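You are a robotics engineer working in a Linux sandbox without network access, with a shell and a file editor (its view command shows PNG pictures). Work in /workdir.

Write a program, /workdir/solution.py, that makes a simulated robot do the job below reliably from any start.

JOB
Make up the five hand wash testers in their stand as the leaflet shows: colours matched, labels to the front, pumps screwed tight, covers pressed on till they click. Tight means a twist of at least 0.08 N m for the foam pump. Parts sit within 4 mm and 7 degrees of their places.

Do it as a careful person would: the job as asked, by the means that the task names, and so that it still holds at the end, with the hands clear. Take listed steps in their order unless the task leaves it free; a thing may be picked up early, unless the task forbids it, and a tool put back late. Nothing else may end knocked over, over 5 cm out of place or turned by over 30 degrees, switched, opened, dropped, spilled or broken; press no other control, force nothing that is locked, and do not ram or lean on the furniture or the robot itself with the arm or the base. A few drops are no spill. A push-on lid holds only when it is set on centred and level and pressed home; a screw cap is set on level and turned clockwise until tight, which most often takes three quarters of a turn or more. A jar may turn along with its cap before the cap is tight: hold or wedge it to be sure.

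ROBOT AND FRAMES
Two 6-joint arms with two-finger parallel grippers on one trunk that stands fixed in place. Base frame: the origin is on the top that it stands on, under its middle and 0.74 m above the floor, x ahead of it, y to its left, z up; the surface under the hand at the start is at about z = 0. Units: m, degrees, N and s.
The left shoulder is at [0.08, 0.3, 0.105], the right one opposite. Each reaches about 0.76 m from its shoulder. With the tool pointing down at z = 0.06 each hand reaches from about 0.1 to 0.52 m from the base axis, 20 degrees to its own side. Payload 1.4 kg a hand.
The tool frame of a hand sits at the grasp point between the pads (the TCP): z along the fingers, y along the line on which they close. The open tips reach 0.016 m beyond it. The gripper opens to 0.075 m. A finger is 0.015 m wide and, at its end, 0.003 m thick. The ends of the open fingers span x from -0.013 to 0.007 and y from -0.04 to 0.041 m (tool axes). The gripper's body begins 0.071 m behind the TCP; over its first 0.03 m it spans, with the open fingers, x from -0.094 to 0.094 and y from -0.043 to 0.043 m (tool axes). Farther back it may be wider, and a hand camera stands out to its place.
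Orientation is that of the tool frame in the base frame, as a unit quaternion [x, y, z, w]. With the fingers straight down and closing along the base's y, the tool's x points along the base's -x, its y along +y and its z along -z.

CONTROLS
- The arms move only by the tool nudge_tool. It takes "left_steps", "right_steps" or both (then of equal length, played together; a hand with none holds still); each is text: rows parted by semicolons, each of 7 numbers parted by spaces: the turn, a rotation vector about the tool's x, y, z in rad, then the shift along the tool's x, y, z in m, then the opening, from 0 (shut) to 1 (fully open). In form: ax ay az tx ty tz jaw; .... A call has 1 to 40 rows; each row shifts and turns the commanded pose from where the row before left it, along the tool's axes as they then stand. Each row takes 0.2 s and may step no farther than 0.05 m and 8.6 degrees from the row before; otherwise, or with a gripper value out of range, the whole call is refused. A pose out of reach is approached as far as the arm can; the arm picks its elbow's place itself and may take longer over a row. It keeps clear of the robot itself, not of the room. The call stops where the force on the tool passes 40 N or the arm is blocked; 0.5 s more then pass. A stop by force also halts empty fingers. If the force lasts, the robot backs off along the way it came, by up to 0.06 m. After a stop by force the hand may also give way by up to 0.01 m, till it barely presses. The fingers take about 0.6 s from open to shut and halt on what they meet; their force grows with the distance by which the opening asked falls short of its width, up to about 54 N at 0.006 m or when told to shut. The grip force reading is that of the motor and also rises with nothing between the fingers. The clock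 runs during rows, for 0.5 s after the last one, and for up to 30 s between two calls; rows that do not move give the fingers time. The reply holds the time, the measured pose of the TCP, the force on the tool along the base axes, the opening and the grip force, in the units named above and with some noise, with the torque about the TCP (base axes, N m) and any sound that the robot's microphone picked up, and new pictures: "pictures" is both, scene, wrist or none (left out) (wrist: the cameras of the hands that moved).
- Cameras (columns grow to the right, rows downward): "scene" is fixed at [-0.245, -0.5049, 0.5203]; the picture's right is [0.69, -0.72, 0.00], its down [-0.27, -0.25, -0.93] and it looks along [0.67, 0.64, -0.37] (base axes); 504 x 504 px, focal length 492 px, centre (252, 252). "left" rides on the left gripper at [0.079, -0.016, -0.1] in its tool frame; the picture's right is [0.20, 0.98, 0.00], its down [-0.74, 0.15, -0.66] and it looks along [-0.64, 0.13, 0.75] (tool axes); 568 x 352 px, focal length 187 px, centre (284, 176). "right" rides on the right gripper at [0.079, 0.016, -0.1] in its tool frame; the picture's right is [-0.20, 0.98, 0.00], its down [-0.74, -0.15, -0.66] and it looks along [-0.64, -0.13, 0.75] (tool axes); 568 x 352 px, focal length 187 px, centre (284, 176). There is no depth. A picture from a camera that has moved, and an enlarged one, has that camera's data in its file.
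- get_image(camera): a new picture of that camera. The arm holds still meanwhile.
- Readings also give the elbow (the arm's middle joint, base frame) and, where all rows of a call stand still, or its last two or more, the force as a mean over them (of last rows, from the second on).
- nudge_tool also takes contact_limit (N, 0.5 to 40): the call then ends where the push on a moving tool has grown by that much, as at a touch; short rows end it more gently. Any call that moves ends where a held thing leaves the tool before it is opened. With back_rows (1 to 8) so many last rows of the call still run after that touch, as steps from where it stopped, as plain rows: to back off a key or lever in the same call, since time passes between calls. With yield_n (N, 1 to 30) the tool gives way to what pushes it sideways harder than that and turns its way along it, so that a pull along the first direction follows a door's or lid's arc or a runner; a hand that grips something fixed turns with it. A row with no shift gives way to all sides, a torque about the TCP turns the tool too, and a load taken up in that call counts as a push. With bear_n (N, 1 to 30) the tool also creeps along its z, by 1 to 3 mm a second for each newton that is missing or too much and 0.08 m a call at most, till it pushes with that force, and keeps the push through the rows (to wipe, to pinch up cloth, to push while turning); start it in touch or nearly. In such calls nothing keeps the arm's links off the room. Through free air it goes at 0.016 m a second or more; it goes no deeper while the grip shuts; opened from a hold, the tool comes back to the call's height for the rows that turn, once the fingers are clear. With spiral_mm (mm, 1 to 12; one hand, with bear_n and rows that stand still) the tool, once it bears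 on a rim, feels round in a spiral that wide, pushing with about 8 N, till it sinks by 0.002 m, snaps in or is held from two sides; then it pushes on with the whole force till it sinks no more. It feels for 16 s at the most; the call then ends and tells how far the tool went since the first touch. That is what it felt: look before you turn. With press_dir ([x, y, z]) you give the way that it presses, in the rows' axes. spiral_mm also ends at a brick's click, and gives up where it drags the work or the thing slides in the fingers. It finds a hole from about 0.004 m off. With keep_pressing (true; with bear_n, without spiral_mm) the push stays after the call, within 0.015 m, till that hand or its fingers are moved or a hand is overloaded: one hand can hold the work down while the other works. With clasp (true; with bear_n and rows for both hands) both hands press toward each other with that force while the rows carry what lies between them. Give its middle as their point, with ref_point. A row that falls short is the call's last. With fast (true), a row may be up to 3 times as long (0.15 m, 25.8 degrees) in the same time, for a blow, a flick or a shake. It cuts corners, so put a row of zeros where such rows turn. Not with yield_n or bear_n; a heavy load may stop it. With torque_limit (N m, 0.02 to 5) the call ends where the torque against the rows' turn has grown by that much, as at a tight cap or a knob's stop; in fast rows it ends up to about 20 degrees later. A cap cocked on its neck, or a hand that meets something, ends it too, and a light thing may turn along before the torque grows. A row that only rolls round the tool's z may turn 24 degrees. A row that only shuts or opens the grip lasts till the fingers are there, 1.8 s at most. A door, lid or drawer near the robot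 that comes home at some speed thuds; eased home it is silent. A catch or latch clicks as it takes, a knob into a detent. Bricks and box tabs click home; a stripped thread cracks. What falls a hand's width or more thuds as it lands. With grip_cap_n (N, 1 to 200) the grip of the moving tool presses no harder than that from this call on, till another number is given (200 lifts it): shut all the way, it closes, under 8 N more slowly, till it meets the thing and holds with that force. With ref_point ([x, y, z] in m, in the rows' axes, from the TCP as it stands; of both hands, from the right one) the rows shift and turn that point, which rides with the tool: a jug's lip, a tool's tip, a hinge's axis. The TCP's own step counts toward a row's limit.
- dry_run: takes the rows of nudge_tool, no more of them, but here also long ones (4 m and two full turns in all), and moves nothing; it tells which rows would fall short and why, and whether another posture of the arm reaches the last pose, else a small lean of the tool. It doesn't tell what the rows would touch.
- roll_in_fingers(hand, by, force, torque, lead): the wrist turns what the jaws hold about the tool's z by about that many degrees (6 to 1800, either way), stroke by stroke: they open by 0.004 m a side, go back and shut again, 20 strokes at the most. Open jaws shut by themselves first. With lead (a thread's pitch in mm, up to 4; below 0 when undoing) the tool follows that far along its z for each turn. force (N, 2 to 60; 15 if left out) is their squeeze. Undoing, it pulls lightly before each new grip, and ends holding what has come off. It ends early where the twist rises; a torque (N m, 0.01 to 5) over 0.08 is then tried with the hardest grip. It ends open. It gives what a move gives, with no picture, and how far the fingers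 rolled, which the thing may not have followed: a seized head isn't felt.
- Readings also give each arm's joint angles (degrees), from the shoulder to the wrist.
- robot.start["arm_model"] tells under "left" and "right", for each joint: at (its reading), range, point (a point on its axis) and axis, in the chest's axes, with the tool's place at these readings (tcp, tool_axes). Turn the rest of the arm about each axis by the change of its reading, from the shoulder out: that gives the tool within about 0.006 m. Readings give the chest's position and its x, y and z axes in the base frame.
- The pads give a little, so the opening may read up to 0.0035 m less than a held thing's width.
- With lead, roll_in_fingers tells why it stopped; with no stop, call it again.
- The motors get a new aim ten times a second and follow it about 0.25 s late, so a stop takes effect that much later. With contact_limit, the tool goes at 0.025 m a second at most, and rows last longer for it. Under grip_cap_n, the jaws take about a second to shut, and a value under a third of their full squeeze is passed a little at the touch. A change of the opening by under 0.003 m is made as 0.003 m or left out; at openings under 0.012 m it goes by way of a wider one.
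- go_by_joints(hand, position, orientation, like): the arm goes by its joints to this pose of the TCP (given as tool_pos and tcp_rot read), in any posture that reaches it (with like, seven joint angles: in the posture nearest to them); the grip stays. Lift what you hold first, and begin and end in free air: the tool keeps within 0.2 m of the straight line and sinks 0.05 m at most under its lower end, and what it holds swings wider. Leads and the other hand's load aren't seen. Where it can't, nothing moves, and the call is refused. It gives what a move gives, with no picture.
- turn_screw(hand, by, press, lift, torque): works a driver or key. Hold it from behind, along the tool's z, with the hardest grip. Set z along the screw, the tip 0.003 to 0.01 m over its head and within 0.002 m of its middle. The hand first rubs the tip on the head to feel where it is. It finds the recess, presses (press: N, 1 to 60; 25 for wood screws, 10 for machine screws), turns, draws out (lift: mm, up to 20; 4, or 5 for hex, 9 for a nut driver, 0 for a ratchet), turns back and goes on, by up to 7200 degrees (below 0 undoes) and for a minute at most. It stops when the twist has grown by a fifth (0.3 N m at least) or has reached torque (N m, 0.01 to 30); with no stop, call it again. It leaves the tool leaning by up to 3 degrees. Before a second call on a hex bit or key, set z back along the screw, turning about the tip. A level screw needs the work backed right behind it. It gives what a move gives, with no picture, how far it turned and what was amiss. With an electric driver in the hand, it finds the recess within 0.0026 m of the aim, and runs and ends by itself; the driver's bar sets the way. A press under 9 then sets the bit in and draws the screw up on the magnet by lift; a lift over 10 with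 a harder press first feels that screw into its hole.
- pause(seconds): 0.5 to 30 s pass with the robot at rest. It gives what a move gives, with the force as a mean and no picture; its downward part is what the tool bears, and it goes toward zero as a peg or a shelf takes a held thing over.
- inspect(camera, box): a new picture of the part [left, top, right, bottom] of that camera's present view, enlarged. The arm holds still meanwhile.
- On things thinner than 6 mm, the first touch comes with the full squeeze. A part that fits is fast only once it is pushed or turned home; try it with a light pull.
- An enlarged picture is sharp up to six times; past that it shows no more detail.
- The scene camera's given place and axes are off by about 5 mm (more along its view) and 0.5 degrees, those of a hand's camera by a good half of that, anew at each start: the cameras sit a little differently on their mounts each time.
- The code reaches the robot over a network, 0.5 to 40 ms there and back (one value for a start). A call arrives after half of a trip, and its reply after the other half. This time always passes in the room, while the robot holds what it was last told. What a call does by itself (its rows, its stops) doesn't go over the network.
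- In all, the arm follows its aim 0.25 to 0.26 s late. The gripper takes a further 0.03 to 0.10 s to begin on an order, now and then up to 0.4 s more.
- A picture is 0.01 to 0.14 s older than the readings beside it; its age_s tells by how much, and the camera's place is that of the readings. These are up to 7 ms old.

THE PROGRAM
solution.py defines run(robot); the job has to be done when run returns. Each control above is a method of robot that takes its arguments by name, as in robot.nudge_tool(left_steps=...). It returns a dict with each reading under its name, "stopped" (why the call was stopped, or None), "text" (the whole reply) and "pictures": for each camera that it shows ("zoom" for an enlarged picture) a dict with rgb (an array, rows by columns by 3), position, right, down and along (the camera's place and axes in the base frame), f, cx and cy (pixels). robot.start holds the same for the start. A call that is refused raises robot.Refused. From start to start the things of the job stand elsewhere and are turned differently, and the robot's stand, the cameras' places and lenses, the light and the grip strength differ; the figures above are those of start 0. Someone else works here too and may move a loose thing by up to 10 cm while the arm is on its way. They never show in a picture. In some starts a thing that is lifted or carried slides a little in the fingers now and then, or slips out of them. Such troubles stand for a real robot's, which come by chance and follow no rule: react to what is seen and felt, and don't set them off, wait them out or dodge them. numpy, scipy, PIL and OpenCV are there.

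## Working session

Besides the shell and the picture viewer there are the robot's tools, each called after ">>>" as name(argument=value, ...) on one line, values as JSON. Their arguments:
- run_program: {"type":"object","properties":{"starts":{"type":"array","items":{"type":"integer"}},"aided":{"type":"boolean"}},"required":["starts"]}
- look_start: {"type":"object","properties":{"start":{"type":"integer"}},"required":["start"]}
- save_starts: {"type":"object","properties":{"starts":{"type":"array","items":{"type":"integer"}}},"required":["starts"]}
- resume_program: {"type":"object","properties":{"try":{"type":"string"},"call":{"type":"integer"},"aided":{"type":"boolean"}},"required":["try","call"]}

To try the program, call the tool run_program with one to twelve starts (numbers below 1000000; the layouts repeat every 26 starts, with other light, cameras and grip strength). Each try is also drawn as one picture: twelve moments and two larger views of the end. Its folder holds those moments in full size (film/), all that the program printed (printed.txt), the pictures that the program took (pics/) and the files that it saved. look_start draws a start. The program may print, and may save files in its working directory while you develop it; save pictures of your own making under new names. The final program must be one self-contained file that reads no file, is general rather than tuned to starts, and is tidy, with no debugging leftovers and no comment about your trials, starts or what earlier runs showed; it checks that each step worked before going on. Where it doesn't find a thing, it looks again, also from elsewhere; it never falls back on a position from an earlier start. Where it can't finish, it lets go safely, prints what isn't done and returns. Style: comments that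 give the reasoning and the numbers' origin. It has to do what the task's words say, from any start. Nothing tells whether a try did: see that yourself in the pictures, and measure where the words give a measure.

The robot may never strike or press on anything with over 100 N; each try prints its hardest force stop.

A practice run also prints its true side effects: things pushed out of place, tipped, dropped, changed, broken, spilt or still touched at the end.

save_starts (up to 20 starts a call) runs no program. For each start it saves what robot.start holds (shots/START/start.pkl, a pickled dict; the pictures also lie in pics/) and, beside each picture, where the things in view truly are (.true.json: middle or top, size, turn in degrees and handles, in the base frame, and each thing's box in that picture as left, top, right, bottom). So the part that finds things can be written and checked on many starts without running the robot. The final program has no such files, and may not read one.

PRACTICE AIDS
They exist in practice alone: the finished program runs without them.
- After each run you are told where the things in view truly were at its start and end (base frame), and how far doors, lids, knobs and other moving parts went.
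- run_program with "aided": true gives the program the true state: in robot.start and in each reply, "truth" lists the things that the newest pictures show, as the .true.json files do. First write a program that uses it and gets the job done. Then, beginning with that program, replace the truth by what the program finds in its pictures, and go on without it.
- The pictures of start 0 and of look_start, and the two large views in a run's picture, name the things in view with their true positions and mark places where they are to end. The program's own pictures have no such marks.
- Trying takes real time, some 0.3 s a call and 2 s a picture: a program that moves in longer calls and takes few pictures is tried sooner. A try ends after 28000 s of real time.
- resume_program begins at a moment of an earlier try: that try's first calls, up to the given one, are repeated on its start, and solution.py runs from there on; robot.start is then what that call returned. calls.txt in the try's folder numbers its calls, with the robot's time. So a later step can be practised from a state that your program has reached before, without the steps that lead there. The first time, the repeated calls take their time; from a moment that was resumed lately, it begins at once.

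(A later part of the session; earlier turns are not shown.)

>>> run_program(starts=[2014,2015,2016,2017,2018,2019,2020,2021,2022,2023,2024,2025], aided=true)

```text
start 2014: the program ran to its end; ended at 896 s after 730 calls; force stops 1, the hardest at 40 N; side effects: none; picture: runs/050_start2014/film.png
truly, at the start (base frame, m): tester stand middle [0.308, 0.076, 0.017], turned -86.0 degrees; tester bottle middle [0.605, 0.388, 0.044], turned -131.0 degrees; tester bottle middle [0.337, 0.364, 0.044], turned 57.0 degrees; tester bottle middle [0.508, 0.108, 0.044], turned 34.0 degrees; tester bottle middle [0.488, 0.31, 0.044], turned -1.0 degrees; tester bottle middle [0.506, 0.189, 0.044], turned -65.0 degrees; foam pump middle [0.456, -0.065, 0.065], turned -97.0 degrees; pump cover middle [0.398, 0.223, 0.017], turned -23.0 degrees; foam pump middle [0.438, -0.214, 0.065], turned -47.0 degrees; pump cover middle [0.446, 0.166, 0.017], turned 77.0 degrees; foam pump middle [0.462, -0.016, 0.065], turned 3.0 degrees; pump cover middle [0.507, 0.256, 0.017], turned 80.0 degrees; foam pump middle [0.45, -0.115, 0.065], turned 53.0 degrees; pump cover middle [0.397, 0.087, 0.017], turned -24.0 degrees; foam pump middle [0.444, -0.165, 0.065], turned 103.0 degrees; pump cover middle [0.393, 0.282, 0.017], turned 103.0 degrees
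truly, at the end (base frame, m): tester stand middle [0.308, 0.076, 0.017], turned -86.0 degrees; tester bottle middle [0.296, 0.228, 0.052], turned -86.0 degrees; tester bottle middle [0.303, 0.153, 0.052], turned -86.0 degrees; tester bottle middle [0.308, 0.077, 0.052], turned -85.0 degrees; tester bottle middle [0.314, 0.0, 0.052], turned -85.0 degrees; tester bottle middle [0.319, -0.075, 0.052], turned -86.0 degrees; foam pump middle [0.451, -0.064, 0.065], turned -95.0 degrees; pump cover middle [0.359, 0.108, 0.017], turned -164.0 degrees; foam pump middle [0.437, -0.214, 0.065], turned -45.0 degrees; pump cover middle [0.452, 0.163, 0.017], turned 76.0 degrees; foam pump middle [0.456, -0.015, 0.065], turned 5.0 degrees; pump cover middle [0.513, 0.25, 0.017], turned 81.0 degrees; foam pump middle [0.447, -0.114, 0.065], turned 55.0 degrees; pump cover middle [0.393, 0.103, 0.017], turned -2.0 degrees; foam pump middle [0.442, -0.164, 0.065], turned 105.0 degrees; pump cover middle [0.393, 0.282, 0.017], turned 103.0 degrees
DROP blue bottle
DROP green bottle
the green bottle is not as it was
DROP orange bottle
something is in the left hand's way
the rack has been moved
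DROP yellow bottle
the right arm stopped: stopped in row 12 (right hand): the held thing left the tool; the commanded pose is now the measured one
DROP pink bottle
the left arm stopped: stopped in row 3 (left hand): the force on the tool passed its limit at 40 N (the readings are from after the stop); the commanded pose is now the measured one
All five testers are made up.
cpu 237 wall 1518 MB 407

start 2015: the program ran to its end; ended at 995 s after 748 calls; force stops 0; side effects: none; picture: runs/050_start2015/film.png
truly, at the start (base frame, m): tester stand middle [0.288, 0.056, 0.017], turned -78.0 degrees; tester bottle middle [0.559, 0.341, 0.044], turned 144.0 degrees; tester bottle middle [0.42, 0.41, 0.044], turned -84.0 degrees; tester bottle middle [0.489, 0.199, 0.044], turned 112.0 degrees; tester bottle middle [0.487, 0.31, 0.044], turned 90.0 degrees; tester bottle middle [0.263, 0.355, 0.044], turned -14.0 degrees; foam pump middle [0.442, -0.078, 0.065], turned -78.0 degrees; pump cover middle [0.399, 0.231, 0.017], turned 94.0 degrees; pump cover middle [0.4, 0.115, 0.017], turned 75.0 degrees; foam pump middle [0.511, 0.083, 0.022], turned 62.0 degrees; pump cover middle [0.388, 0.3, 0.017], turned 96.0 degrees; foam pump middle [0.452, -0.127, 0.065], turned 72.0 degrees; pump cover middle [0.434, 0.047, 0.017], turned -40.0 degrees; foam pump middle [0.463, -0.176, 0.065], turned 122.0 degrees; pump cover middle [0.354, 0.382, 0.017], turned 81.0 degrees; figure four tile middle [0.41, -0.328, 0.032], turned -90.0 degrees
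truly, at the end (base frame, m): tester stand middle [0.288, 0.056, 0.017], turned -78.0 degrees; tester bottle middle [0.255, 0.204, 0.052], turned -78.0 degrees; tester bottle middle [0.272, 0.13, 0.052], turned -78.0 degrees; tester bottle middle [0.289, 0.055, 0.052], turned -78.0 degrees; tester bottle middle [0.305, -0.019, 0.052], turned -77.0 degrees; tester bottle middle [0.322, -0.093, 0.052], turned -78.0 degrees; foam pump middle [0.442, -0.078, 0.065], turned -78.0 degrees; pump cover middle [0.492, 0.241, 0.017], turned 149.0 degrees; foam pump middle [0.473, -0.225, 0.065], turned -28.0 degrees; pump cover middle [0.4, 0.115, 0.017], turned 75.0 degrees; foam pump middle [0.489, 0.039, 0.022], turned 102.0 degrees; pump cover middle [0.325, 0.147, 0.017], turned 27.0 degrees; foam pump middle [0.452, -0.127, 0.065], turned 72.0 degrees; pump cover middle [0.433, 0.047, 0.017], turned -40.0 degrees; foam pump middle [0.463, -0.176, 0.065], turned 122.0 degrees; pump cover middle [0.354, 0.382, 0.017], turned 81.0 degrees
DROP orange bottle
DROP blue bottle
the green bottle is not as it was
DROP green bottle
the green bottle is not as it was
the pink bottle is not as it was
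DROP pink bottle
DROP yellow bottle
the left arm would come too near the robot itself
All five testers are made up.
cpu 300 wall 1629 MB 359

start 2016: the program ran to its end; ended at 860 s after 752 calls; force stops 0; side effects: none; picture: runs/050_start2016/film.png
truly, at the start (base frame, m): tester stand middle [0.205, 0.035, 0.017], turned -91.0 degrees; tester bottle middle [0.422, 0.324, 0.044], turned -78.0 degrees; tester bottle middle [0.236, 0.381, 0.044], turned 112.0 degrees; tester bottle middle [0.407, 0.122, 0.044], turned -87.0 degrees; tester bottle middle [0.488, 0.376, 0.044], turned 133.0 degrees; tester bottle middle [0.402, 0.24, 0.044], turned 37.0 degrees; foam pump middle [0.361, -0.062, 0.065], turned -93.0 degrees; pump cover middle [0.276, 0.229, 0.017], turned 82.0 degrees; foam pump middle [0.365, -0.256, 0.022], turned 34.0 degrees; pump cover middle [0.283, 0.173, 0.017], turned 69.0 degrees; foam pump middle [0.363, -0.012, 0.065], turned 7.0 degrees; pump cover middle [0.317, 0.293, 0.017], turned 74.0 degrees; foam pump middle [0.358, -0.112, 0.065], turned 57.0 degrees; pump cover middle [0.331, 0.102, 0.017], turned 75.0 degrees; foam pump middle [0.356, -0.162, 0.065], turned 107.0 degrees; pump cover middle [0.352, 0.376, 0.017], turned 159.0 degrees
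truly, at the end (base frame, m): tester stand middle [0.205, 0.035, 0.017], turned -91.0 degrees; tester bottle middle [0.207, 0.188, 0.052], turned -91.0 degrees; tester bottle middle [0.205, 0.11, 0.052], turned -91.0 degrees; tester bottle middle [0.205, 0.036, 0.052], turned -91.0 degrees; tester bottle middle [0.204, -0.041, 0.052], turned -91.0 degrees; tester bottle middle [0.203, -0.117, 0.052], turned -91.0 degrees; foam pump middle [0.361, -0.062, 0.065], turned -93.0 degrees; pump cover middle [0.273, 0.229, 0.017], turned 83.0 degrees; foam pump middle [0.365, -0.256, 0.022], turned 34.0 degrees; pump cover middle [0.264, 0.175, 0.017], turned 69.0 degrees; foam pump middle [0.363, -0.012, 0.065], turned 7.0 degrees; pump cover middle [0.317, 0.293, 0.017], turned 74.0 degrees; foam pump middle [0.358, -0.112, 0.065], turned 57.0 degrees; pump cover middle [0.331, 0.102, 0.017], turned 75.0 degrees; foam pump middle [0.356, -0.162, 0.065], turned 107.0 degrees; pump cover middle [0.352, 0.376, 0.017], turned 159.0 degrees
DROP pink bottle
DROP orange bottle
DROP green bottle
DROP yellow bottle
DROP blue bottle
All five testers are made up.
cpu 218 wall 1466 MB 400

start 2017: the program ran to its end; ended at 922 s after 802 calls; force stops 0; side effects: none; picture: runs/050_start2017/film.png
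truly, at the start (base frame, m): tester stand middle [0.223, 0.166, 0.017], turned -92.0 degrees; tester bottle middle [0.311, 0.064, 0.044], turned 136.0 degrees; tester bottle middle [0.416, 0.389, 0.044], turned -28.0 degrees; tester bottle middle [0.352, 0.15, 0.044], turned -6.0 degrees; tester bottle middle [0.406, 0.295, 0.044], turned 118.0 degrees; tester bottle middle [0.172, 0.417, 0.044], turned 89.0 degrees; foam pump middle [0.406, 0.036, 0.065], turned -91.0 degrees; pump cover middle [0.335, 0.332, 0.017], turned 85.0 degrees; foam pump middle [0.383, -0.178, 0.018], turned -155.0 degrees; pump cover middle [0.335, 0.258, 0.017], turned -37.0 degrees; foam pump middle [0.407, 0.086, 0.065], turned 9.0 degrees; pump cover middle [0.317, 0.39, 0.017], turned 82.0 degrees; foam pump middle [0.405, -0.014, 0.065], turned 59.0 degrees; pump cover middle [0.347, 0.203, 0.017], turned 96.0 degrees; foam pump middle [0.404, -0.064, 0.065], turned 109.0 degrees; pump cover middle [0.361, 0.459, 0.017], turned -173.0 degrees
truly, at the end (base frame, m): tester stand middle [0.223, 0.166, 0.017], turned -92.0 degrees; tester bottle middle [0.227, 0.318, 0.052], turned -93.0 degrees; tester bottle middle [0.224, 0.242, 0.052], turned -92.0 degrees; tester bottle middle [0.223, 0.166, 0.052], turned -92.0 degrees; tester bottle middle [0.22, 0.09, 0.052], turned -92.0 degrees; tester bottle middle [0.218, 0.014, 0.052], turned -93.0 degrees; foam pump middle [0.407, 0.035, 0.065], turned -92.0 degrees; pump cover middle [0.31, 0.361, 0.017], turned 77.0 degrees; foam pump middle [0.383, -0.178, 0.018], turned -155.0 degrees; pump cover middle [0.332, 0.253, 0.017], turned -36.0 degrees; foam pump middle [0.409, 0.085, 0.065], turned 8.0 degrees; pump cover middle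 [0.316, 0.396, 0.017], turned 80.0 degrees; foam pump middle [0.406, -0.015, 0.065], turned 58.0 degrees; pump cover middle [0.349, 0.22, 0.017], turned 89.0 degrees; foam pump middle [0.404, -0.065, 0.065], turned 108.0 degrees; pump cover middle [0.361, 0.459, 0.017], turned -173.0 degrees
DROP blue bottle
DROP green bottle
DROP yellow bottle
DROP orange bottle
DROP pink bottle
the left arm was held up
All five testers are made up.
cpu 262 wall 1578 MB 464

start 2018: the program ran to its end; ended at 819 s after 685 calls; force stops 0; side effects: none; picture: runs/050_start2018/film.png
truly, at the start (base frame, m): tester stand middle [0.242, 0.087, 0.017], turned -104.0 degrees; tester bottle middle [0.481, 0.092, 0.044], turned 16.0 degrees; tester bottle middle [0.448, 0.333, 0.044], turned -100.0 degrees; tester bottle middle [0.225, -0.229, 0.044], turned -146.0 degrees; tester bottle middle [0.533, 0.333, 0.044], turned 143.0 degrees; tester bottle middle [0.445, 0.251, 0.044], turned 144.0 degrees; foam pump middle [0.457, -0.08, 0.065], turned -98.0 degrees; pump cover middle [0.414, 0.189, 0.017], turned 87.0 degrees; foam pump middle [0.436, -0.229, 0.065], turned -48.0 degrees; pump cover middle [0.36, 0.223, 0.017], turned -65.0 degrees; foam pump middle [0.464, -0.031, 0.065], turned 2.0 degrees; pump cover middle [0.361, 0.329, 0.017], turned 89.0 degrees; foam pump middle [0.45, -0.13, 0.065], turned 52.0 degrees; pump cover middle [0.368, 0.053, 0.017], turned -93.0 degrees; foam pump middle [0.443, -0.179, 0.065], turned 102.0 degrees; pump cover middle [0.292, 0.356, 0.017], turned -123.0 degrees
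truly, at the end (base frame, m): tester stand middle [0.242, 0.087, 0.017], turned -104.0 degrees; tester bottle middle [0.279, 0.234, 0.052], turned -105.0 degrees; tester bottle middle [0.26, 0.16, 0.052], turned -105.0 degrees; tester bottle middle [0.242, 0.086, 0.052], turned -103.0 degrees; tester bottle middle [0.224, 0.014, 0.052], turned -104.0 degrees; tester bottle middle [0.206, -0.06, 0.052], turned -105.0 degrees; foam pump middle [0.457, -0.08, 0.065], turned -98.0 degrees; pump cover middle [0.407, 0.188, 0.017], turned 89.0 degrees; foam pump middle [0.436, -0.229, 0.065], turned -48.0 degrees; pump cover middle [0.36, 0.223, 0.017], turned -65.0 degrees; foam pump middle [0.464, -0.031, 0.065], turned 2.0 degrees; pump cover middle [0.278, 0.323, 0.017], turned 88.0 degrees; foam pump middle [0.45, -0.13, 0.065], turned 52.0 degrees; pump cover middle [0.368, 0.053, 0.017], turned -93.0 degrees; foam pump middle [0.443, -0.179, 0.065], turned 102.0 degrees; pump cover middle [0.292, 0.356, 0.017], turned -123.0 degrees
DROP yellow bottle
DROP pink bottle
DROP green bottle
DROP orange bottle
DROP blue bottle
All five testers are made up.
cpu 205 wall 1379 MB 464

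start 2019: the program ran to its end; ended at 969 s after 797 calls; force stops 0; side effects: none; picture: runs/050_start2019/film.png
truly, at the start (base frame, m): tester stand middle [0.226, 0.069, 0.017], turned -89.0 degrees; tester bottle middle [0.414, 0.138, 0.044], turned 115.0 degrees; tester bottle middle [0.217, 0.373, 0.044], turned 110.0 degrees; tester bottle middle [0.323, 0.097, 0.044], turned 145.0 degrees; tester bottle middle [0.392, 0.323, 0.044], turned -170.0 degrees; tester bottle middle [0.399, 0.262, 0.044], turned -83.0 degrees; foam pump middle [0.363, -0.099, 0.065], turned -93.0 degrees; pump cover middle [0.245, 0.302, 0.017], turned 76.0 degrees; foam pump middle [0.355, -0.249, 0.065], turned -43.0 degrees; pump cover middle [0.324, 0.172, 0.017], turned 86.0 degrees; foam pump middle [0.366, -0.049, 0.065], turned 7.0 degrees; pump cover middle [0.323, 0.27, 0.017], turned 95.0 degrees; foam pump middle [0.361, -0.149, 0.065], turned 57.0 degrees; pump cover middle [0.36, 0.028, 0.017], turned 116.0 degrees; foam pump middle [0.358, -0.199, 0.065], turned 107.0 degrees; pump cover middle [0.351, 0.389, 0.017], turned 89.0 degrees
truly, at the end (base frame, m): tester stand middle [0.226, 0.069, 0.017], turned -89.0 degrees; tester bottle middle [0.224, 0.222, 0.052], turned -88.0 degrees; tester bottle middle [0.225, 0.145, 0.052], turned -90.0 degrees; tester bottle middle [0.227, 0.07, 0.052], turned -89.0 degrees; tester bottle middle [0.227, -0.007, 0.052], turned -89.0 degrees; tester bottle middle [0.229, -0.082, 0.052], turned -90.0 degrees; foam pump middle [0.363, -0.099, 0.065], turned -93.0 degrees; pump cover middle [0.265, 0.303, 0.017], turned 77.0 degrees; foam pump middle [0.355, -0.249, 0.065], turned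 -43.0 degrees; pump cover middle [0.324, 0.172, 0.017], turned 86.0 degrees; foam pump middle [0.366, -0.049, 0.065], turned 7.0 degrees; pump cover middle [0.293, 0.316, 0.017], turned 67.0 degrees; foam pump middle [0.361, -0.149, 0.065], turned 57.0 degrees; pump cover middle [0.402, -0.011, 0.017], turned 50.0 degrees; foam pump middle [0.358, -0.199, 0.065], turned 107.0 degrees; pump cover middle [0.351, 0.389, 0.017], turned 89.0 degrees
DROP green bottle
DROP blue bottle
DROP orange bottle
DROP yellow bottle
DROP pink bottle
the blue bottle is not as it was
All five testers are made up.
cpu 228 wall 1538 MB 382

start 2020: the program ran to its end; ended at 810 s after 683 calls; force stops 0; side effects: none; picture: runs/050_start2020/film.png
truly, at the start (base frame, m): tester stand middle [0.215, 0.16, 0.017], turned -85.0 degrees; tester bottle middle [0.344, 0.448, 0.044], turned 31.0 degrees; tester bottle middle [0.489, 0.462, 0.044], turned 127.0 degrees; tester bottle middle [0.422, 0.246, 0.044], turned -56.0 degrees; tester bottle middle [0.391, 0.345, 0.044], turned -40.0 degrees; foam pump middle [0.382, 0.04, 0.065], turned -92.0 degrees; pump cover middle [0.302, 0.328, 0.017], turned -112.0 degrees; foam pump middle [0.376, -0.11, 0.065], turned -42.0 degrees; pump cover middle [0.353, 0.152, 0.017], turned 102.0 degrees; foam pump middle [0.383, 0.09, 0.065], turned 8.0 degrees; pump cover middle [0.249, 0.397, 0.017], turned 93.0 degrees; foam pump middle [0.38, -0.01, 0.065], turned 58.0 degrees; pump cover middle [0.349, 0.213, 0.017], turned 121.0 degrees; foam pump middle [0.378, -0.06, 0.065], turned 108.0 degrees; figure one tile middle [0.356, -0.312, 0.032], turned -90.0 degrees; name card middle [0.402, -0.27, 0.021],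 turned -90.0 degrees
truly, at the end (base frame, m): tester stand middle [0.215, 0.16, 0.017], turned -85.0 degrees; tester bottle middle [0.203, 0.312, 0.052], turned -85.0 degrees; tester bottle middle [0.208, 0.235, 0.052], turned -86.0 degrees; tester bottle middle [0.215, 0.16, 0.052], turned -85.0 degrees; tester bottle middle [0.222, 0.084, 0.052], turned -86.0 degrees; tester bottle middle [0.229, 0.009, 0.052], turned -85.0 degrees; foam pump middle [0.382, 0.04, 0.065], turned -92.0 degrees; pump cover middle [0.379, 0.252, 0.017], turned -74.0 degrees; foam pump middle [0.376, -0.11, 0.065], turned -42.0 degrees; pump cover middle [0.353, 0.152, 0.017], turned 102.0 degrees; foam pump middle [0.383, 0.09, 0.065], turned 8.0 degrees; pump cover middle [0.364, 0.435, 0.017], turned 87.0 degrees; foam pump middle [0.38, -0.01, 0.065], turned 58.0 degrees; pump cover middle [0.329, 0.215, 0.017], turned 100.0 degrees; foam pump middle [0.378, -0.06, 0.065], turned 108.0 degrees; figure nine tile middle [0.31, -0.284, 0.032], turned -90.0 degrees
DROP pink bottle
DROP green bottle
DROP blue bottle
the blue bottle is not as it was
DROP orange bottle
the pink bottle is not as it was
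DROP yellow bottle
All five testers are made up.
cpu 225 wall 1442 MB 398

start 2021: the program ran to its end; ended at 872 s after 712 calls; force stops 0; side effects: none; picture: runs/050_start2021/film.png
truly, at the start (base frame, m): tester stand middle [0.29, 0.117, 0.017], turned -90.0 degrees; tester bottle middle [0.197, 0.078, 0.044], turned -124.0 degrees; tester bottle middle [0.245, 0.353, 0.044], turned -80.0 degrees; tester bottle middle [0.466, 0.112, 0.044], turned 135.0 degrees; tester bottle middle [0.335, 0.42, 0.044], turned 180.0 degrees; tester bottle middle [0.566, 0.344, 0.044], turned 48.0 degrees; foam pump middle [0.468, -0.073, 0.065], turned -90.0 degrees; pump cover middle [0.411, 0.214, 0.017], turned 88.0 degrees; foam pump middle [0.445, -0.277, 0.02], turned -87.0 degrees; pump cover middle [0.385, 0.155, 0.017], turned 96.0 degrees; foam pump middle [0.468, -0.023, 0.065], turned 10.0 degrees; pump cover middle [0.415, 0.279, 0.017], turned -178.0 degrees; foam pump middle [0.468, -0.123, 0.065], turned 60.0 degrees; pump cover middle [0.42, 0.049, 0.017], turned 75.0 degrees; foam pump middle [0.469, -0.173, 0.065], turned 110.0 degrees; pump cover middle [0.393, 0.38, 0.017], turned 26.0 degrees
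truly, at the end (base frame, m): tester stand middle [0.29, 0.117, 0.017], turned -90.0 degrees; tester bottle middle [0.29, 0.268, 0.052], turned -91.0 degrees; tester bottle middle [0.291, 0.193, 0.052], turned -90.0 degrees; tester bottle middle [0.29, 0.117, 0.052], turned -90.0 degrees; tester bottle middle [0.29, 0.041, 0.052], turned -90.0 degrees; tester bottle middle [0.289, -0.036, 0.052], turned -90.0 degrees; foam pump middle [0.468, -0.073, 0.065], turned -90.0 degrees; pump cover middle [0.411, 0.214, 0.017], turned 88.0 degrees; foam pump middle [0.445, -0.277, 0.02], turned -87.0 degrees; pump cover middle [0.385, 0.155, 0.017], turned 96.0 degrees; foam pump middle [0.468, -0.023, 0.065], turned 10.0 degrees; pump cover middle [0.342, 0.301, 0.017], turned -90.0 degrees; foam pump middle [0.468, -0.123, 0.065], turned 60.0 degrees; pump cover middle [0.42, 0.049, 0.017], turned 75.0 degrees; foam pump middle [0.469, -0.173, 0.065], turned 110.0 degrees; pump cover middle [0.393, 0.38, 0.017], turned 26.0 degrees
DROP pink bottle
DROP yellow bottle
DROP orange bottle
DROP green bottle
DROP blue bottle
All five testers are made up.
cpu 217 wall 1437 MB 394

start 2022: the program ran to its end; ended at 738 s after 619 calls; force stops 0; side effects: none; picture: runs/050_start2022/film.png
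truly, at the start (base frame, m): tester stand middle [0.297, 0.045, 0.017], turned -92.0 degrees; tester bottle middle [0.498, 0.226, 0.044], turned 36.0 degrees; tester bottle middle [0.523, 0.325, 0.044], turned -30.0 degrees; tester bottle middle [0.29, 0.33, 0.044], turned -29.0 degrees; tester bottle middle [0.516, 0.12, 0.044], turned 32.0 degrees; tester bottle middle [0.354, 0.407, 0.044], turned 178.0 degrees; foam pump middle [0.5, -0.055, 0.065], turned -90.0 degrees; pump cover middle [0.414, 0.213, 0.017], turned 83.0 degrees; foam pump middle [0.473, -0.257, 0.022], turned -152.0 degrees; pump cover middle [0.383, 0.158, 0.017], turned 113.0 degrees; foam pump middle [0.5, -0.005, 0.065], turned 10.0 degrees; pump cover middle [0.375, 0.303, 0.017], turned 76.0 degrees; foam pump middle [0.5, -0.105, 0.065], turned 60.0 degrees; pump cover middle [0.409, 0.1, 0.017], turned 99.0 degrees; foam pump middle [0.5, -0.155, 0.065], turned 110.0 degrees; pump cover middle [0.458, 0.371, 0.017], turned 80.0 degrees
truly, at the end (base frame, m): tester stand middle [0.297, 0.045, 0.017], turned -92.0 degrees; tester bottle middle [0.303, 0.197, 0.052], turned -92.0 degrees; tester bottle middle [0.3, 0.121, 0.052], turned -92.0 degrees; tester bottle middle [0.297, 0.046, 0.052], turned -91.0 degrees; tester bottle middle [0.295, -0.031, 0.052], turned -92.0 degrees; tester bottle middle [0.292, -0.106, 0.052], turned -92.0 degrees; foam pump middle [0.5, -0.055, 0.065], turned -90.0 degrees; pump cover middle [0.414, 0.213, 0.017], turned 83.0 degrees; foam pump middle [0.473, -0.257, 0.022], turned -152.0 degrees; pump cover middle [0.383, 0.158, 0.017], turned 113.0 degrees; foam pump middle [0.501, -0.005, 0.065], turned 14.0 degrees; pump cover middle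 [0.375, 0.303, 0.017], turned 76.0 degrees; foam pump middle [0.5, -0.105, 0.065], turned 60.0 degrees; pump cover middle [0.48, 0.169, 0.017], turned 114.0 degrees; foam pump middle [0.5, -0.155, 0.065], turned 110.0 degrees; pump cover middle [0.458, 0.371, 0.017], turned 80.0 degrees
DROP green bottle
DROP yellow bottle
DROP blue bottle
DROP pink bottle
DROP orange bottle
All five testers are made up.
cpu 208 wall 1373 MB 465

start 2023: the program ran to its end; ended at 1201 s after 929 calls; force stops 0; side effects: none; picture: runs/050_start2023/film.png
truly, at the start (base frame, m): tester stand middle [0.258, 0.066, 0.017], turned -97.0 degrees; tester bottle middle [0.464, 0.366, 0.044], turned 151.0 degrees; tester bottle middle [0.468, 0.29, 0.044], turned -81.0 degrees; tester bottle middle [0.384, 0.037, 0.044], turned 20.0 degrees; tester bottle middle [0.543, 0.345, 0.044], turned -141.0 degrees; tester bottle middle [0.462, 0.069, 0.044], turned 11.0 degrees; foam pump middle [0.406, -0.091, 0.065], turned -82.0 degrees; pump cover middle [0.397, 0.221, 0.017], turned 75.0 degrees; foam pump middle [0.426, -0.239, 0.065], turned -32.0 degrees; pump cover middle [0.352, 0.155, 0.017], turned 85.0 degrees; foam pump middle [0.399, -0.041, 0.065], turned 18.0 degrees; pump cover middle [0.456, 0.192, 0.017], turned 95.0 degrees; foam pump middle [0.412, -0.14, 0.065], turned 68.0 degrees; pump cover middle [0.361, 0.101, 0.017], turned 103.0 degrees; foam pump middle [0.419, -0.19, 0.065], turned 118.0 degrees; pump cover middle [0.299, 0.308, 0.017], turned 107.0 degrees
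truly, at the end (base frame, m): tester stand middle [0.258, 0.066, 0.017], turned -97.0 degrees; tester bottle middle [0.277, 0.217, 0.052], turned -99.0 degrees; tester bottle middle [0.268, 0.141, 0.052], turned -97.0 degrees; tester bottle middle [0.258, 0.066, 0.052], turned -97.0 degrees; tester bottle middle [0.248, -0.009, 0.052], turned -97.0 degrees; tester bottle middle [0.238, -0.085, 0.052], turned -98.0 degrees; foam pump middle [0.406, -0.091, 0.065], turned -82.0 degrees; pump cover middle [0.398, 0.22, 0.017], turned 76.0 degrees; foam pump middle [0.426, -0.239, 0.065], turned -32.0 degrees; pump cover middle [0.305, 0.011, 0.017], turned 18.0 degrees; foam pump middle [0.399, -0.041, 0.065], turned 18.0 degrees; pump cover middle [0.456, 0.192, 0.017], turned 95.0 degrees; foam pump middle [0.412, -0.14, 0.065], turned 68.0 degrees; pump cover middle [0.374, 0.1, 0.017], turned 126.0 degrees; foam pump middle [0.419, -0.19, 0.065], turned 118.0 degrees; pump cover middle [0.299, 0.308, 0.017], turned 107.0 degrees
DROP yellow bottle
DROP pink bottle
the left arm would come too near the robot itself
the left arm would come too near the robot itself
DROP green bottle
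the orange bottle is not as it was
DROP blue bottle
the left arm would come too near the robot itself
the left arm would come too near the robot itself
DROP orange bottle
the left arm was held up
the right arm was held up
the left arm would come too near the robot itself
the blue cover is not as it was
All five testers are made up.
cpu 397 wall 1901 MB 396

start 2024: the program ran to its end; ended at 862 s after 676 calls; force stops 0; side effects: none; picture: runs/050_start2024/film.png
truly, at the start (base frame, m): tester stand middle [0.202, 0.044, 0.017], turned -80.0 degrees; tester bottle middle [0.41, 0.151, 0.044], turned -102.0 degrees; tester bottle middle [0.479, 0.378, 0.044], turned -34.0 degrees; tester bottle middle [0.314, -0.019, 0.044], turned -49.0 degrees; tester bottle middle [0.4, 0.332, 0.044], turned -34.0 degrees; tester bottle middle [0.406, 0.23, 0.044], turned -135.0 degrees; foam pump middle [0.414, -0.036, 0.065], turned -88.0 degrees; pump cover middle [0.277, 0.29, 0.017], turned 117.0 degrees; foam pump middle [0.418, -0.186, 0.065], turned -38.0 degrees; pump cover middle [0.301, 0.17, 0.017], turned 93.0 degrees; foam pump middle [0.413, 0.014, 0.065], turned 12.0 degrees; pump cover middle [0.332, 0.225, 0.017], turned 107.0 degrees; foam pump middle [0.416, -0.086, 0.065], turned 62.0 degrees; pump cover middle [0.341, 0.094, 0.017], turned -140.0 degrees; foam pump middle [0.417, -0.136, 0.065], turned 112.0 degrees; pump cover middle [0.237, 0.392, 0.017], turned 100.0 degrees
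truly, at the end (base frame, m): tester stand middle [0.202, 0.044, 0.017], turned -80.0 degrees; tester bottle middle [0.176, 0.193, 0.052], turned -81.0 degrees; tester bottle middle [0.189, 0.118, 0.052], turned -79.0 degrees; tester bottle middle [0.202, 0.044, 0.052], turned -80.0 degrees; tester bottle middle [0.215, -0.032, 0.052], turned -80.0 degrees; tester bottle middle [0.227, -0.105, 0.052], turned -80.0 degrees; foam pump middle [0.419, -0.039, 0.065], turned -90.0 degrees; pump cover middle [0.277, 0.29, 0.017], turned 117.0 degrees; foam pump middle [0.419, -0.189, 0.065], turned -40.0 degrees; pump cover middle [0.299, 0.166, 0.017], turned 98.0 degrees; foam pump middle [0.419, 0.011, 0.065], turned 9.0 degrees; pump cover middle [0.307, 0.221, 0.017], turned 112.0 degrees; foam pump middle [0.419, -0.089, 0.065], turned 60.0 degrees; pump cover middle [0.341, 0.094, 0.017], turned -140.0 degrees; foam pump middle [0.419, -0.139, 0.065], turned 110.0 degrees; pump cover middle [0.237, 0.392, 0.017], turned 100.0 degrees
DROP blue bottle
DROP green bottle
the pink bottle is not as it was
DROP pink bottle
DROP orange bottle
DROP yellow bottle
All five testers are made up.
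cpu 226 wall 1479 MB 409

start 2025: the program ran to its end; ended at 1384 s after 1177 calls; force stops 0; side effects: none; picture: runs/050_start2025/film.png
truly, at the start (base frame, m): tester stand middle [0.196, 0.062, 0.017], turned 93.0 degrees; tester bottle middle [0.334, 0.144, 0.044], turned -89.0 degrees; tester bottle middle [0.467, 0.372, 0.044], turned -158.0 degrees; tester bottle middle [0.338, 0.076, 0.044], turned -83.0 degrees; tester bottle middle [0.083, 0.095, 0.044], turned 59.0 degrees; tester bottle middle [0.357, 0.265, 0.044], turned -82.0 degrees; foam pump middle [0.321, -0.053, 0.065], turned -95.0 degrees; pump cover middle [0.229, 0.299, 0.017], turned -144.0 degrees; foam pump middle [0.307, -0.202, 0.065], turned -45.0 degrees; pump cover middle [0.285, 0.216, 0.017], turned 64.0 degrees; foam pump middle [0.326, -0.003, 0.065], turned 5.0 degrees; pump cover middle [0.295, 0.274, 0.017], turned 76.0 degrees; pump cover middle [0.279, 0.104, 0.017], turned -146.0 degrees; pump cover middle [0.37, 0.329, 0.017], turned 79.0 degrees; name card middle [0.352, -0.37, 0.021], turned -90.0 degrees; figure nine tile middle [0.306, -0.356, 0.032], turned -90.0 degrees
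truly, at the end (base frame, m): tester stand middle [0.196, 0.062, 0.017], turned 93.0 degrees; tester bottle middle [0.204, -0.09, 0.052], turned 93.0 degrees; tester bottle middle [0.2, -0.014, 0.052], turned 93.0 degrees; tester bottle middle [0.197, 0.063, 0.052], turned 93.0 degrees; tester bottle middle [0.19, 0.214, 0.052], turned 93.0 degrees; foam pump middle [0.321, -0.053, 0.065], turned -95.0 degrees; foam pump middle [0.307, -0.202, 0.065], turned -45.0 degrees; foam pump middle [0.326, -0.003, 0.065], turned 5.0 degrees; pump cover middle [0.295, 0.274, 0.017], turned 76.0 degrees; foam pump middle [0.317, -0.103, 0.065], turned 55.0 degrees; foam pump middle [0.312, -0.153, 0.065], turned 105.0 degrees; pump cover middle [0.369, 0.398, 0.017], turned 113.0 degrees; figure four tile middle [0.26, -0.328, 0.032], turned -90.0 degrees; figure nine tile middle [0.26, -0.384, 0.032], turned -90.0 degrees; figure nine tile middle [0.306, -0.356, 0.032], turned -90.0 degrees; figure seven tile middle [0.26, -0.44, 0.032], turned -90.0 degrees
DROP blue bottle
the fingers did not close on the blue bottle
the fingers did not close on the blue bottle
DROP orange bottle
DROP yellow bottle
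the rack has been moved
DROP pink bottle
the rack has been moved
DROP green bottle
All five testers are made up.
cpu 350 wall 1970 MB 353
```

```bash
cd /workdir && ls && ls runs | tail -30 && diff -r src /tmp/src_050 && echo same
```

```text
beliefs
dev
pics
runs
shots
solution.py
src
start0
stills
043_start2002
043_start2003
043_start2004
043_start2005
043_start2006
043_start2007
043_start2008
043_start2009
043_start2010
043_start2011
043_start2012
043_start2013
044_start2005
045_start2006
046_start2007
047_start2011
048_start1027
049_start1028
050_start2014
050_start2015
050_start2016
050_start2017
050_start2018
050_start2019
050_start2020
050_start2021
050_start2022
050_start2023
050_start2024
050_start2025
same
```

```bash
cd /workdir; ls runs/050_start2025 runs/050_start2025/film; cat runs/050_start2025/printed.txt | tail -20; cat dev/tr.sh
```

```text
runs/050_start2025:
calls.txt
ck1037.pkl
ck1089.pkl
ck1134.pkl
ck119.pkl
ck152.pkl
ck184.pkl
ck225.pkl
ck258.pkl
ck289.pkl
ck31.pkl
ck324.pkl
ck360.pkl
ck390.pkl
ck398.pkl
ck423.pkl
ck458.pkl
ck466.pkl
ck499.pkl
ck532.pkl
ck56.pkl
ck571.pkl
ck604.pkl
ck643.pkl
ck684.pkl
ck715.pkl
ck75.pkl
ck750.pkl
ck791.pkl
ck820.pkl
ck852.pkl
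ck877.pkl
ck90.pkl
ck923.pkl
ck953.pkl
ck990.pkl
film
film.png
log.pkl
moves.pkl
pics
printed.txt
solution.py
trace.txt

runs/050_start2025/film:
00_0s.png
01_72s.png
02_110s.png
03_162s.png
04_250s.png
05_336s.png
06_517s.png
07_667s.png
08_812s.png
09_997s.png
10_1174s.png
11_1384s.png
DROP blue bottle
the fingers did not close on the blue bottle
the fingers did not close on the blue bottle
DROP orange bottle
DROP yellow bottle
the rack has been moved
DROP pink bottle
the rack has been moved
DROP green bottle
All five testers are made up.
cpu 350 wall 1970 MB 353
# dev/tr.sh RUN pattern [after]: compact trace lines
grep -A${3:-0} -E "$2" /workdir/runs/$1/trace.txt | grep -v "tile\|leaflet\|^--" | sed -E 's/true-est/t-e/; s/ +/ /g; s/the commanded pose.*//' | cut -c1-${W:-170}
```

View /workdir/runs/050_start2025/film.png

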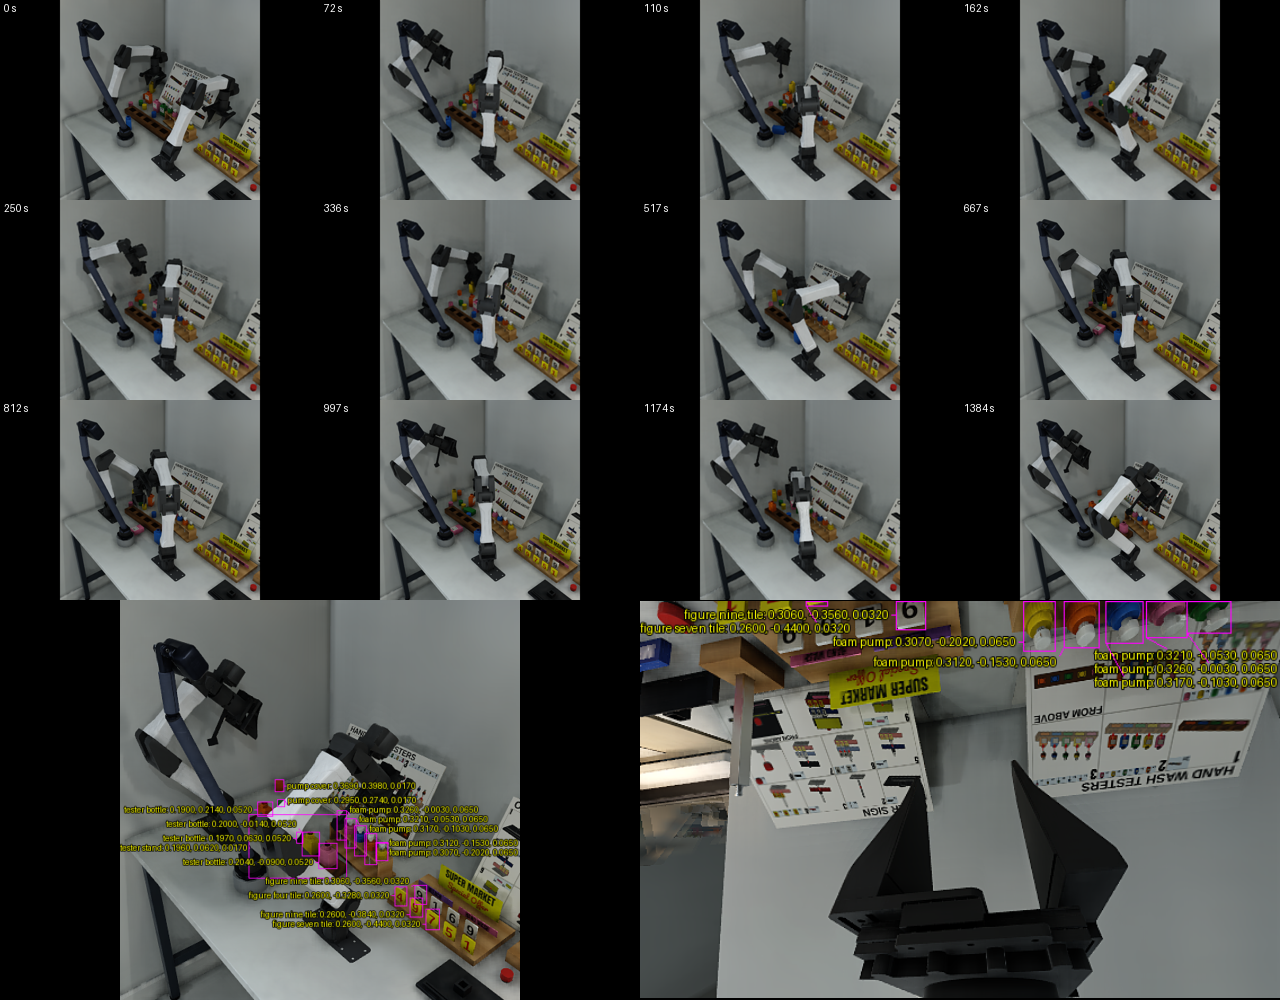

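```bash
cd /workdir && grep -n -i "force\b.*40\|stop" runs/050_start2014/trace.txt | cut -c1-200 | head -20; cat runs/050_start2014/printed.txt | tail -20
```

```text
21:  215s c141   to ('stopover', [176.0, 16.0, 0.0], 0) tilt 57
44:  311s c214   to ('stopover', [150.0, -65.0, 23.0], 90) tilt 0
71:  463s c337   to ('stopover', [221.0, -84.0, 23.0], 90) tilt 30
78:  506s c369   to ('stopover', [176.0, -110.0, 0.0], 0) tilt 54
91:  576s c423 !! send the right arm stopped: stopped in row 12 (right hand): the held thing left the tool; the commanded pose is now the measured one
117:  686s c532   to ('stopover', [254.0, 358.0, 0.0], 0) tilt 46
119:  703s c543 !! send the left arm stopped: stopped in row 3 (left hand): the force on the tool passed its limit at 40 N (the readings are from after the stop); the commanded pose is now the measure
120:  707s c549   to ('stopover', [489.6, 322.4, 22.9], 90) tilt 44
123:  737s c578   to ('stopover', [170.0, 106.0, 0.0], 0) tilt 46
138:  814s c655   to ('stopover', [254.0, 358.0, 0.0], 0) tilt 56
141:  829s c664   to ('stopover', [176.0, 16.0, 0.0], 0) tilt 30
DROP blue bottle
DROP green bottle
the green bottle is not as it was
DROP orange bottle
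something is in the left hand's way
the rack has been moved
DROP yellow bottle
the right arm stopped: stopped in row 12 (right hand): the held thing left the tool; the commanded pose is now the measured one
DROP pink bottle
the left arm stopped: stopped in row 3 (left hand): the force on the tool passed its limit at 40 N (the readings are from after the stop); the commanded pose is now the measured one
All five testers are made up.
cpu 237 wall 1518 MB 407
```

```bash
cd /workdir && ls runs/050_start2025/pics | tail -6; sed -n 108,121p runs/050_start2014/trace.txt | cut -c1-230; cat dev/raw.py | head -30
```

```text
990_zoom.json
990_zoom.png
991_zoom.json
991_zoom.png
999_right.json
999_right.png
  648s c502 !! send DROP pink bottle
  651s c504   TRUE NEW tester bottle [464.0, 288.0, 23.0] 54.0 90
  651s c504   TRUE NEW pump cover [513.0, 250.0, 17.0] 81.0 0
  661s c513   FLIP pink bottle -0.95 true-est [0.1, 0.3, 0.1] z0.023 yaw54.0 tilt90
  661s c513   FLIP pink bottle -0.3 true-est [0.1, 0.3, 0.1] z0.023 yaw54.0 tilt90
  661s c513 LOOKED ROUND from 503 ['pink bottle', 'yellow bottle'] [] [('pink bottle', True, [489.6, 322.4, 22.9], 90, 'true-est [0.1, 0.3, 0.1] z0.023 yaw54.0 tilt90'), ('yellow bottle', False, [321.8, 284.0, 116.4], 7, 'true-est
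  661s c513 TAKE pink bottle left cost 7.2 w 32 tilt 45 lean 90 facing 0.3 [489.6, 322.4, 22.9] true-est [0.1, 0.3, 0.1] z0.023 yaw54.0 tilt90
  672s c515    shift right [379.3, -167.7, 266.3]
  686s c532   held 31.8 share 0.71 -0.3 0.1 0.3 / -0.1 -0.7 0.8 true-est [0.2, 1.3, -0.4] z0.039 yaw154.0 tilt90
  686s c532   to ('stopover', [254.0, 358.0, 0.0], 0) tilt 46
  693s c534    shift right [381.4, -30.9, 268.0]
  703s c543 !! send the left arm stopped: stopped in row 3 (left hand): the force on the tool passed its limit at 40 N (the readings are from after the stop); the commanded pose is now the measured one
  707s c549   to ('stopover', [489.6, 322.4, 22.9], 90) tilt 44
  724s c562 TAKE pink bottle left cost 7.4 w 32 tilt 45 lean 90 facing 3.0 [488.9, 324.3, 22.8] true-est [0.6, 1.7, 0.2] z0.023 yaw54.0 tilt90
# dev/raw.py RUN w call... : raw pictures of calls
exec(open('/workdir/dev/rp.py').read())
R=Replay(sys.argv[1]); w=int(sys.argv[2]); base=int(R.resumed.split('/ck')[-1][:-4]) if R.resumed else 0
ims=[cv2.imread(f) for k in sys.argv[3:] for f in R.files[int(k)-base].values()]
ims=[(255*(i/255)**.7).astype(np.uint8) for i in ims]
tile([cv2.resize(i,None,fx=w/i.shape[0],fy=w/i.shape[0],interpolation=cv2.INTER_AREA) for i in ims],2 if len(ims)<=4 else 3)
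```

```bash
cd /workdir && ls runs/050_start2025/pics | sort -n | grep png | tail -12; sed -n 536,548p runs/050_start2014/calls.txt | cut -c1-260
```

```text
1201_zoom.png
1202_zoom.png
1203_zoom.png
1206_right.png
1209_left.png
1210_zoom.png
1212_zoom.png
1214_zoom.png
1216_zoom.png
1218_zoom.png
1221_zoom.png
1224_zoom.png
536 693.6 s dry_run
537 700.3 s nudge_tool
538 700.3 s get_image
539 700.5 s inspect
540 700.5 s inspect
541 700.5 s inspect
542 702.3 s nudge_tool
543 703.2 s nudge_tool
544 704.7 s nudge_tool
545 705.5 s go_by_joints
546 707.2 s nudge_tool
547 707.2 s inspect
548 707.2 s inspect
```

```bash
cd /workdir && python3 dev/raw.py runs/050_start2025 300 1209 1218 1221 1224 2>&1 | tail -2; ls -t /tmp/*.png /workdir/*.png pics/*.png 2>/dev/null | head -3; cat dev/rp.py | grep -n "def tile" -A8
```

```text
                                                      ~~~~~~~^^^^^^^^^^^^^
KeyError: 1209
29:def tile(ims,cols,out='/workdir/dev/m.png'):
30-    h=max(i.shape[0] for i in ims);w=max(i.shape[1] for i in ims); ims=[np.pad(i,((0,h-i.shape[0]),(0,w-i.shape[1]),(0,0))) for i in ims]
31-    ims+=[0*ims[0]]*(-len(ims)%cols); cv2.imwrite(out,np.vstack([np.hstack(ims[k:k+cols]) for k in range(0,len(ims),cols)]))
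32-NAMES={'bottle':'tester bottle','pump':'foam pump','cover':'pump cover','stand':'tester stand'}
33-def compare(W,truth):
34-    # errors after the best planar alignment
35-    rows=[]
36-    for t in W.known():
37-        nm=NAMES.get(t.name.split()[-1]); c=place(t.frame,t.shape.middle); T=[x for x in truth if x['name']==nm]
```

```bash
cd /workdir && python3 -c "
import cv2,numpy as np
fs=['runs/050_start2025/pics/%s.png'%n for n in ['1209_left','1218_zoom','1221_zoom','1224_zoom']]
ims=[cv2.imread(f) for f in fs]
ims=[(255*(i/255)**.7).astype(np.uint8) for i in ims]
ims=[cv2.resize(i,None,fx=300/i.shape[0],fy=300/i.shape[0],interpolation=cv2.INTER_AREA) for i in ims]
cv2.imwrite('dev/m.png',np.hstack(ims))"
```

```text
(no output)
```

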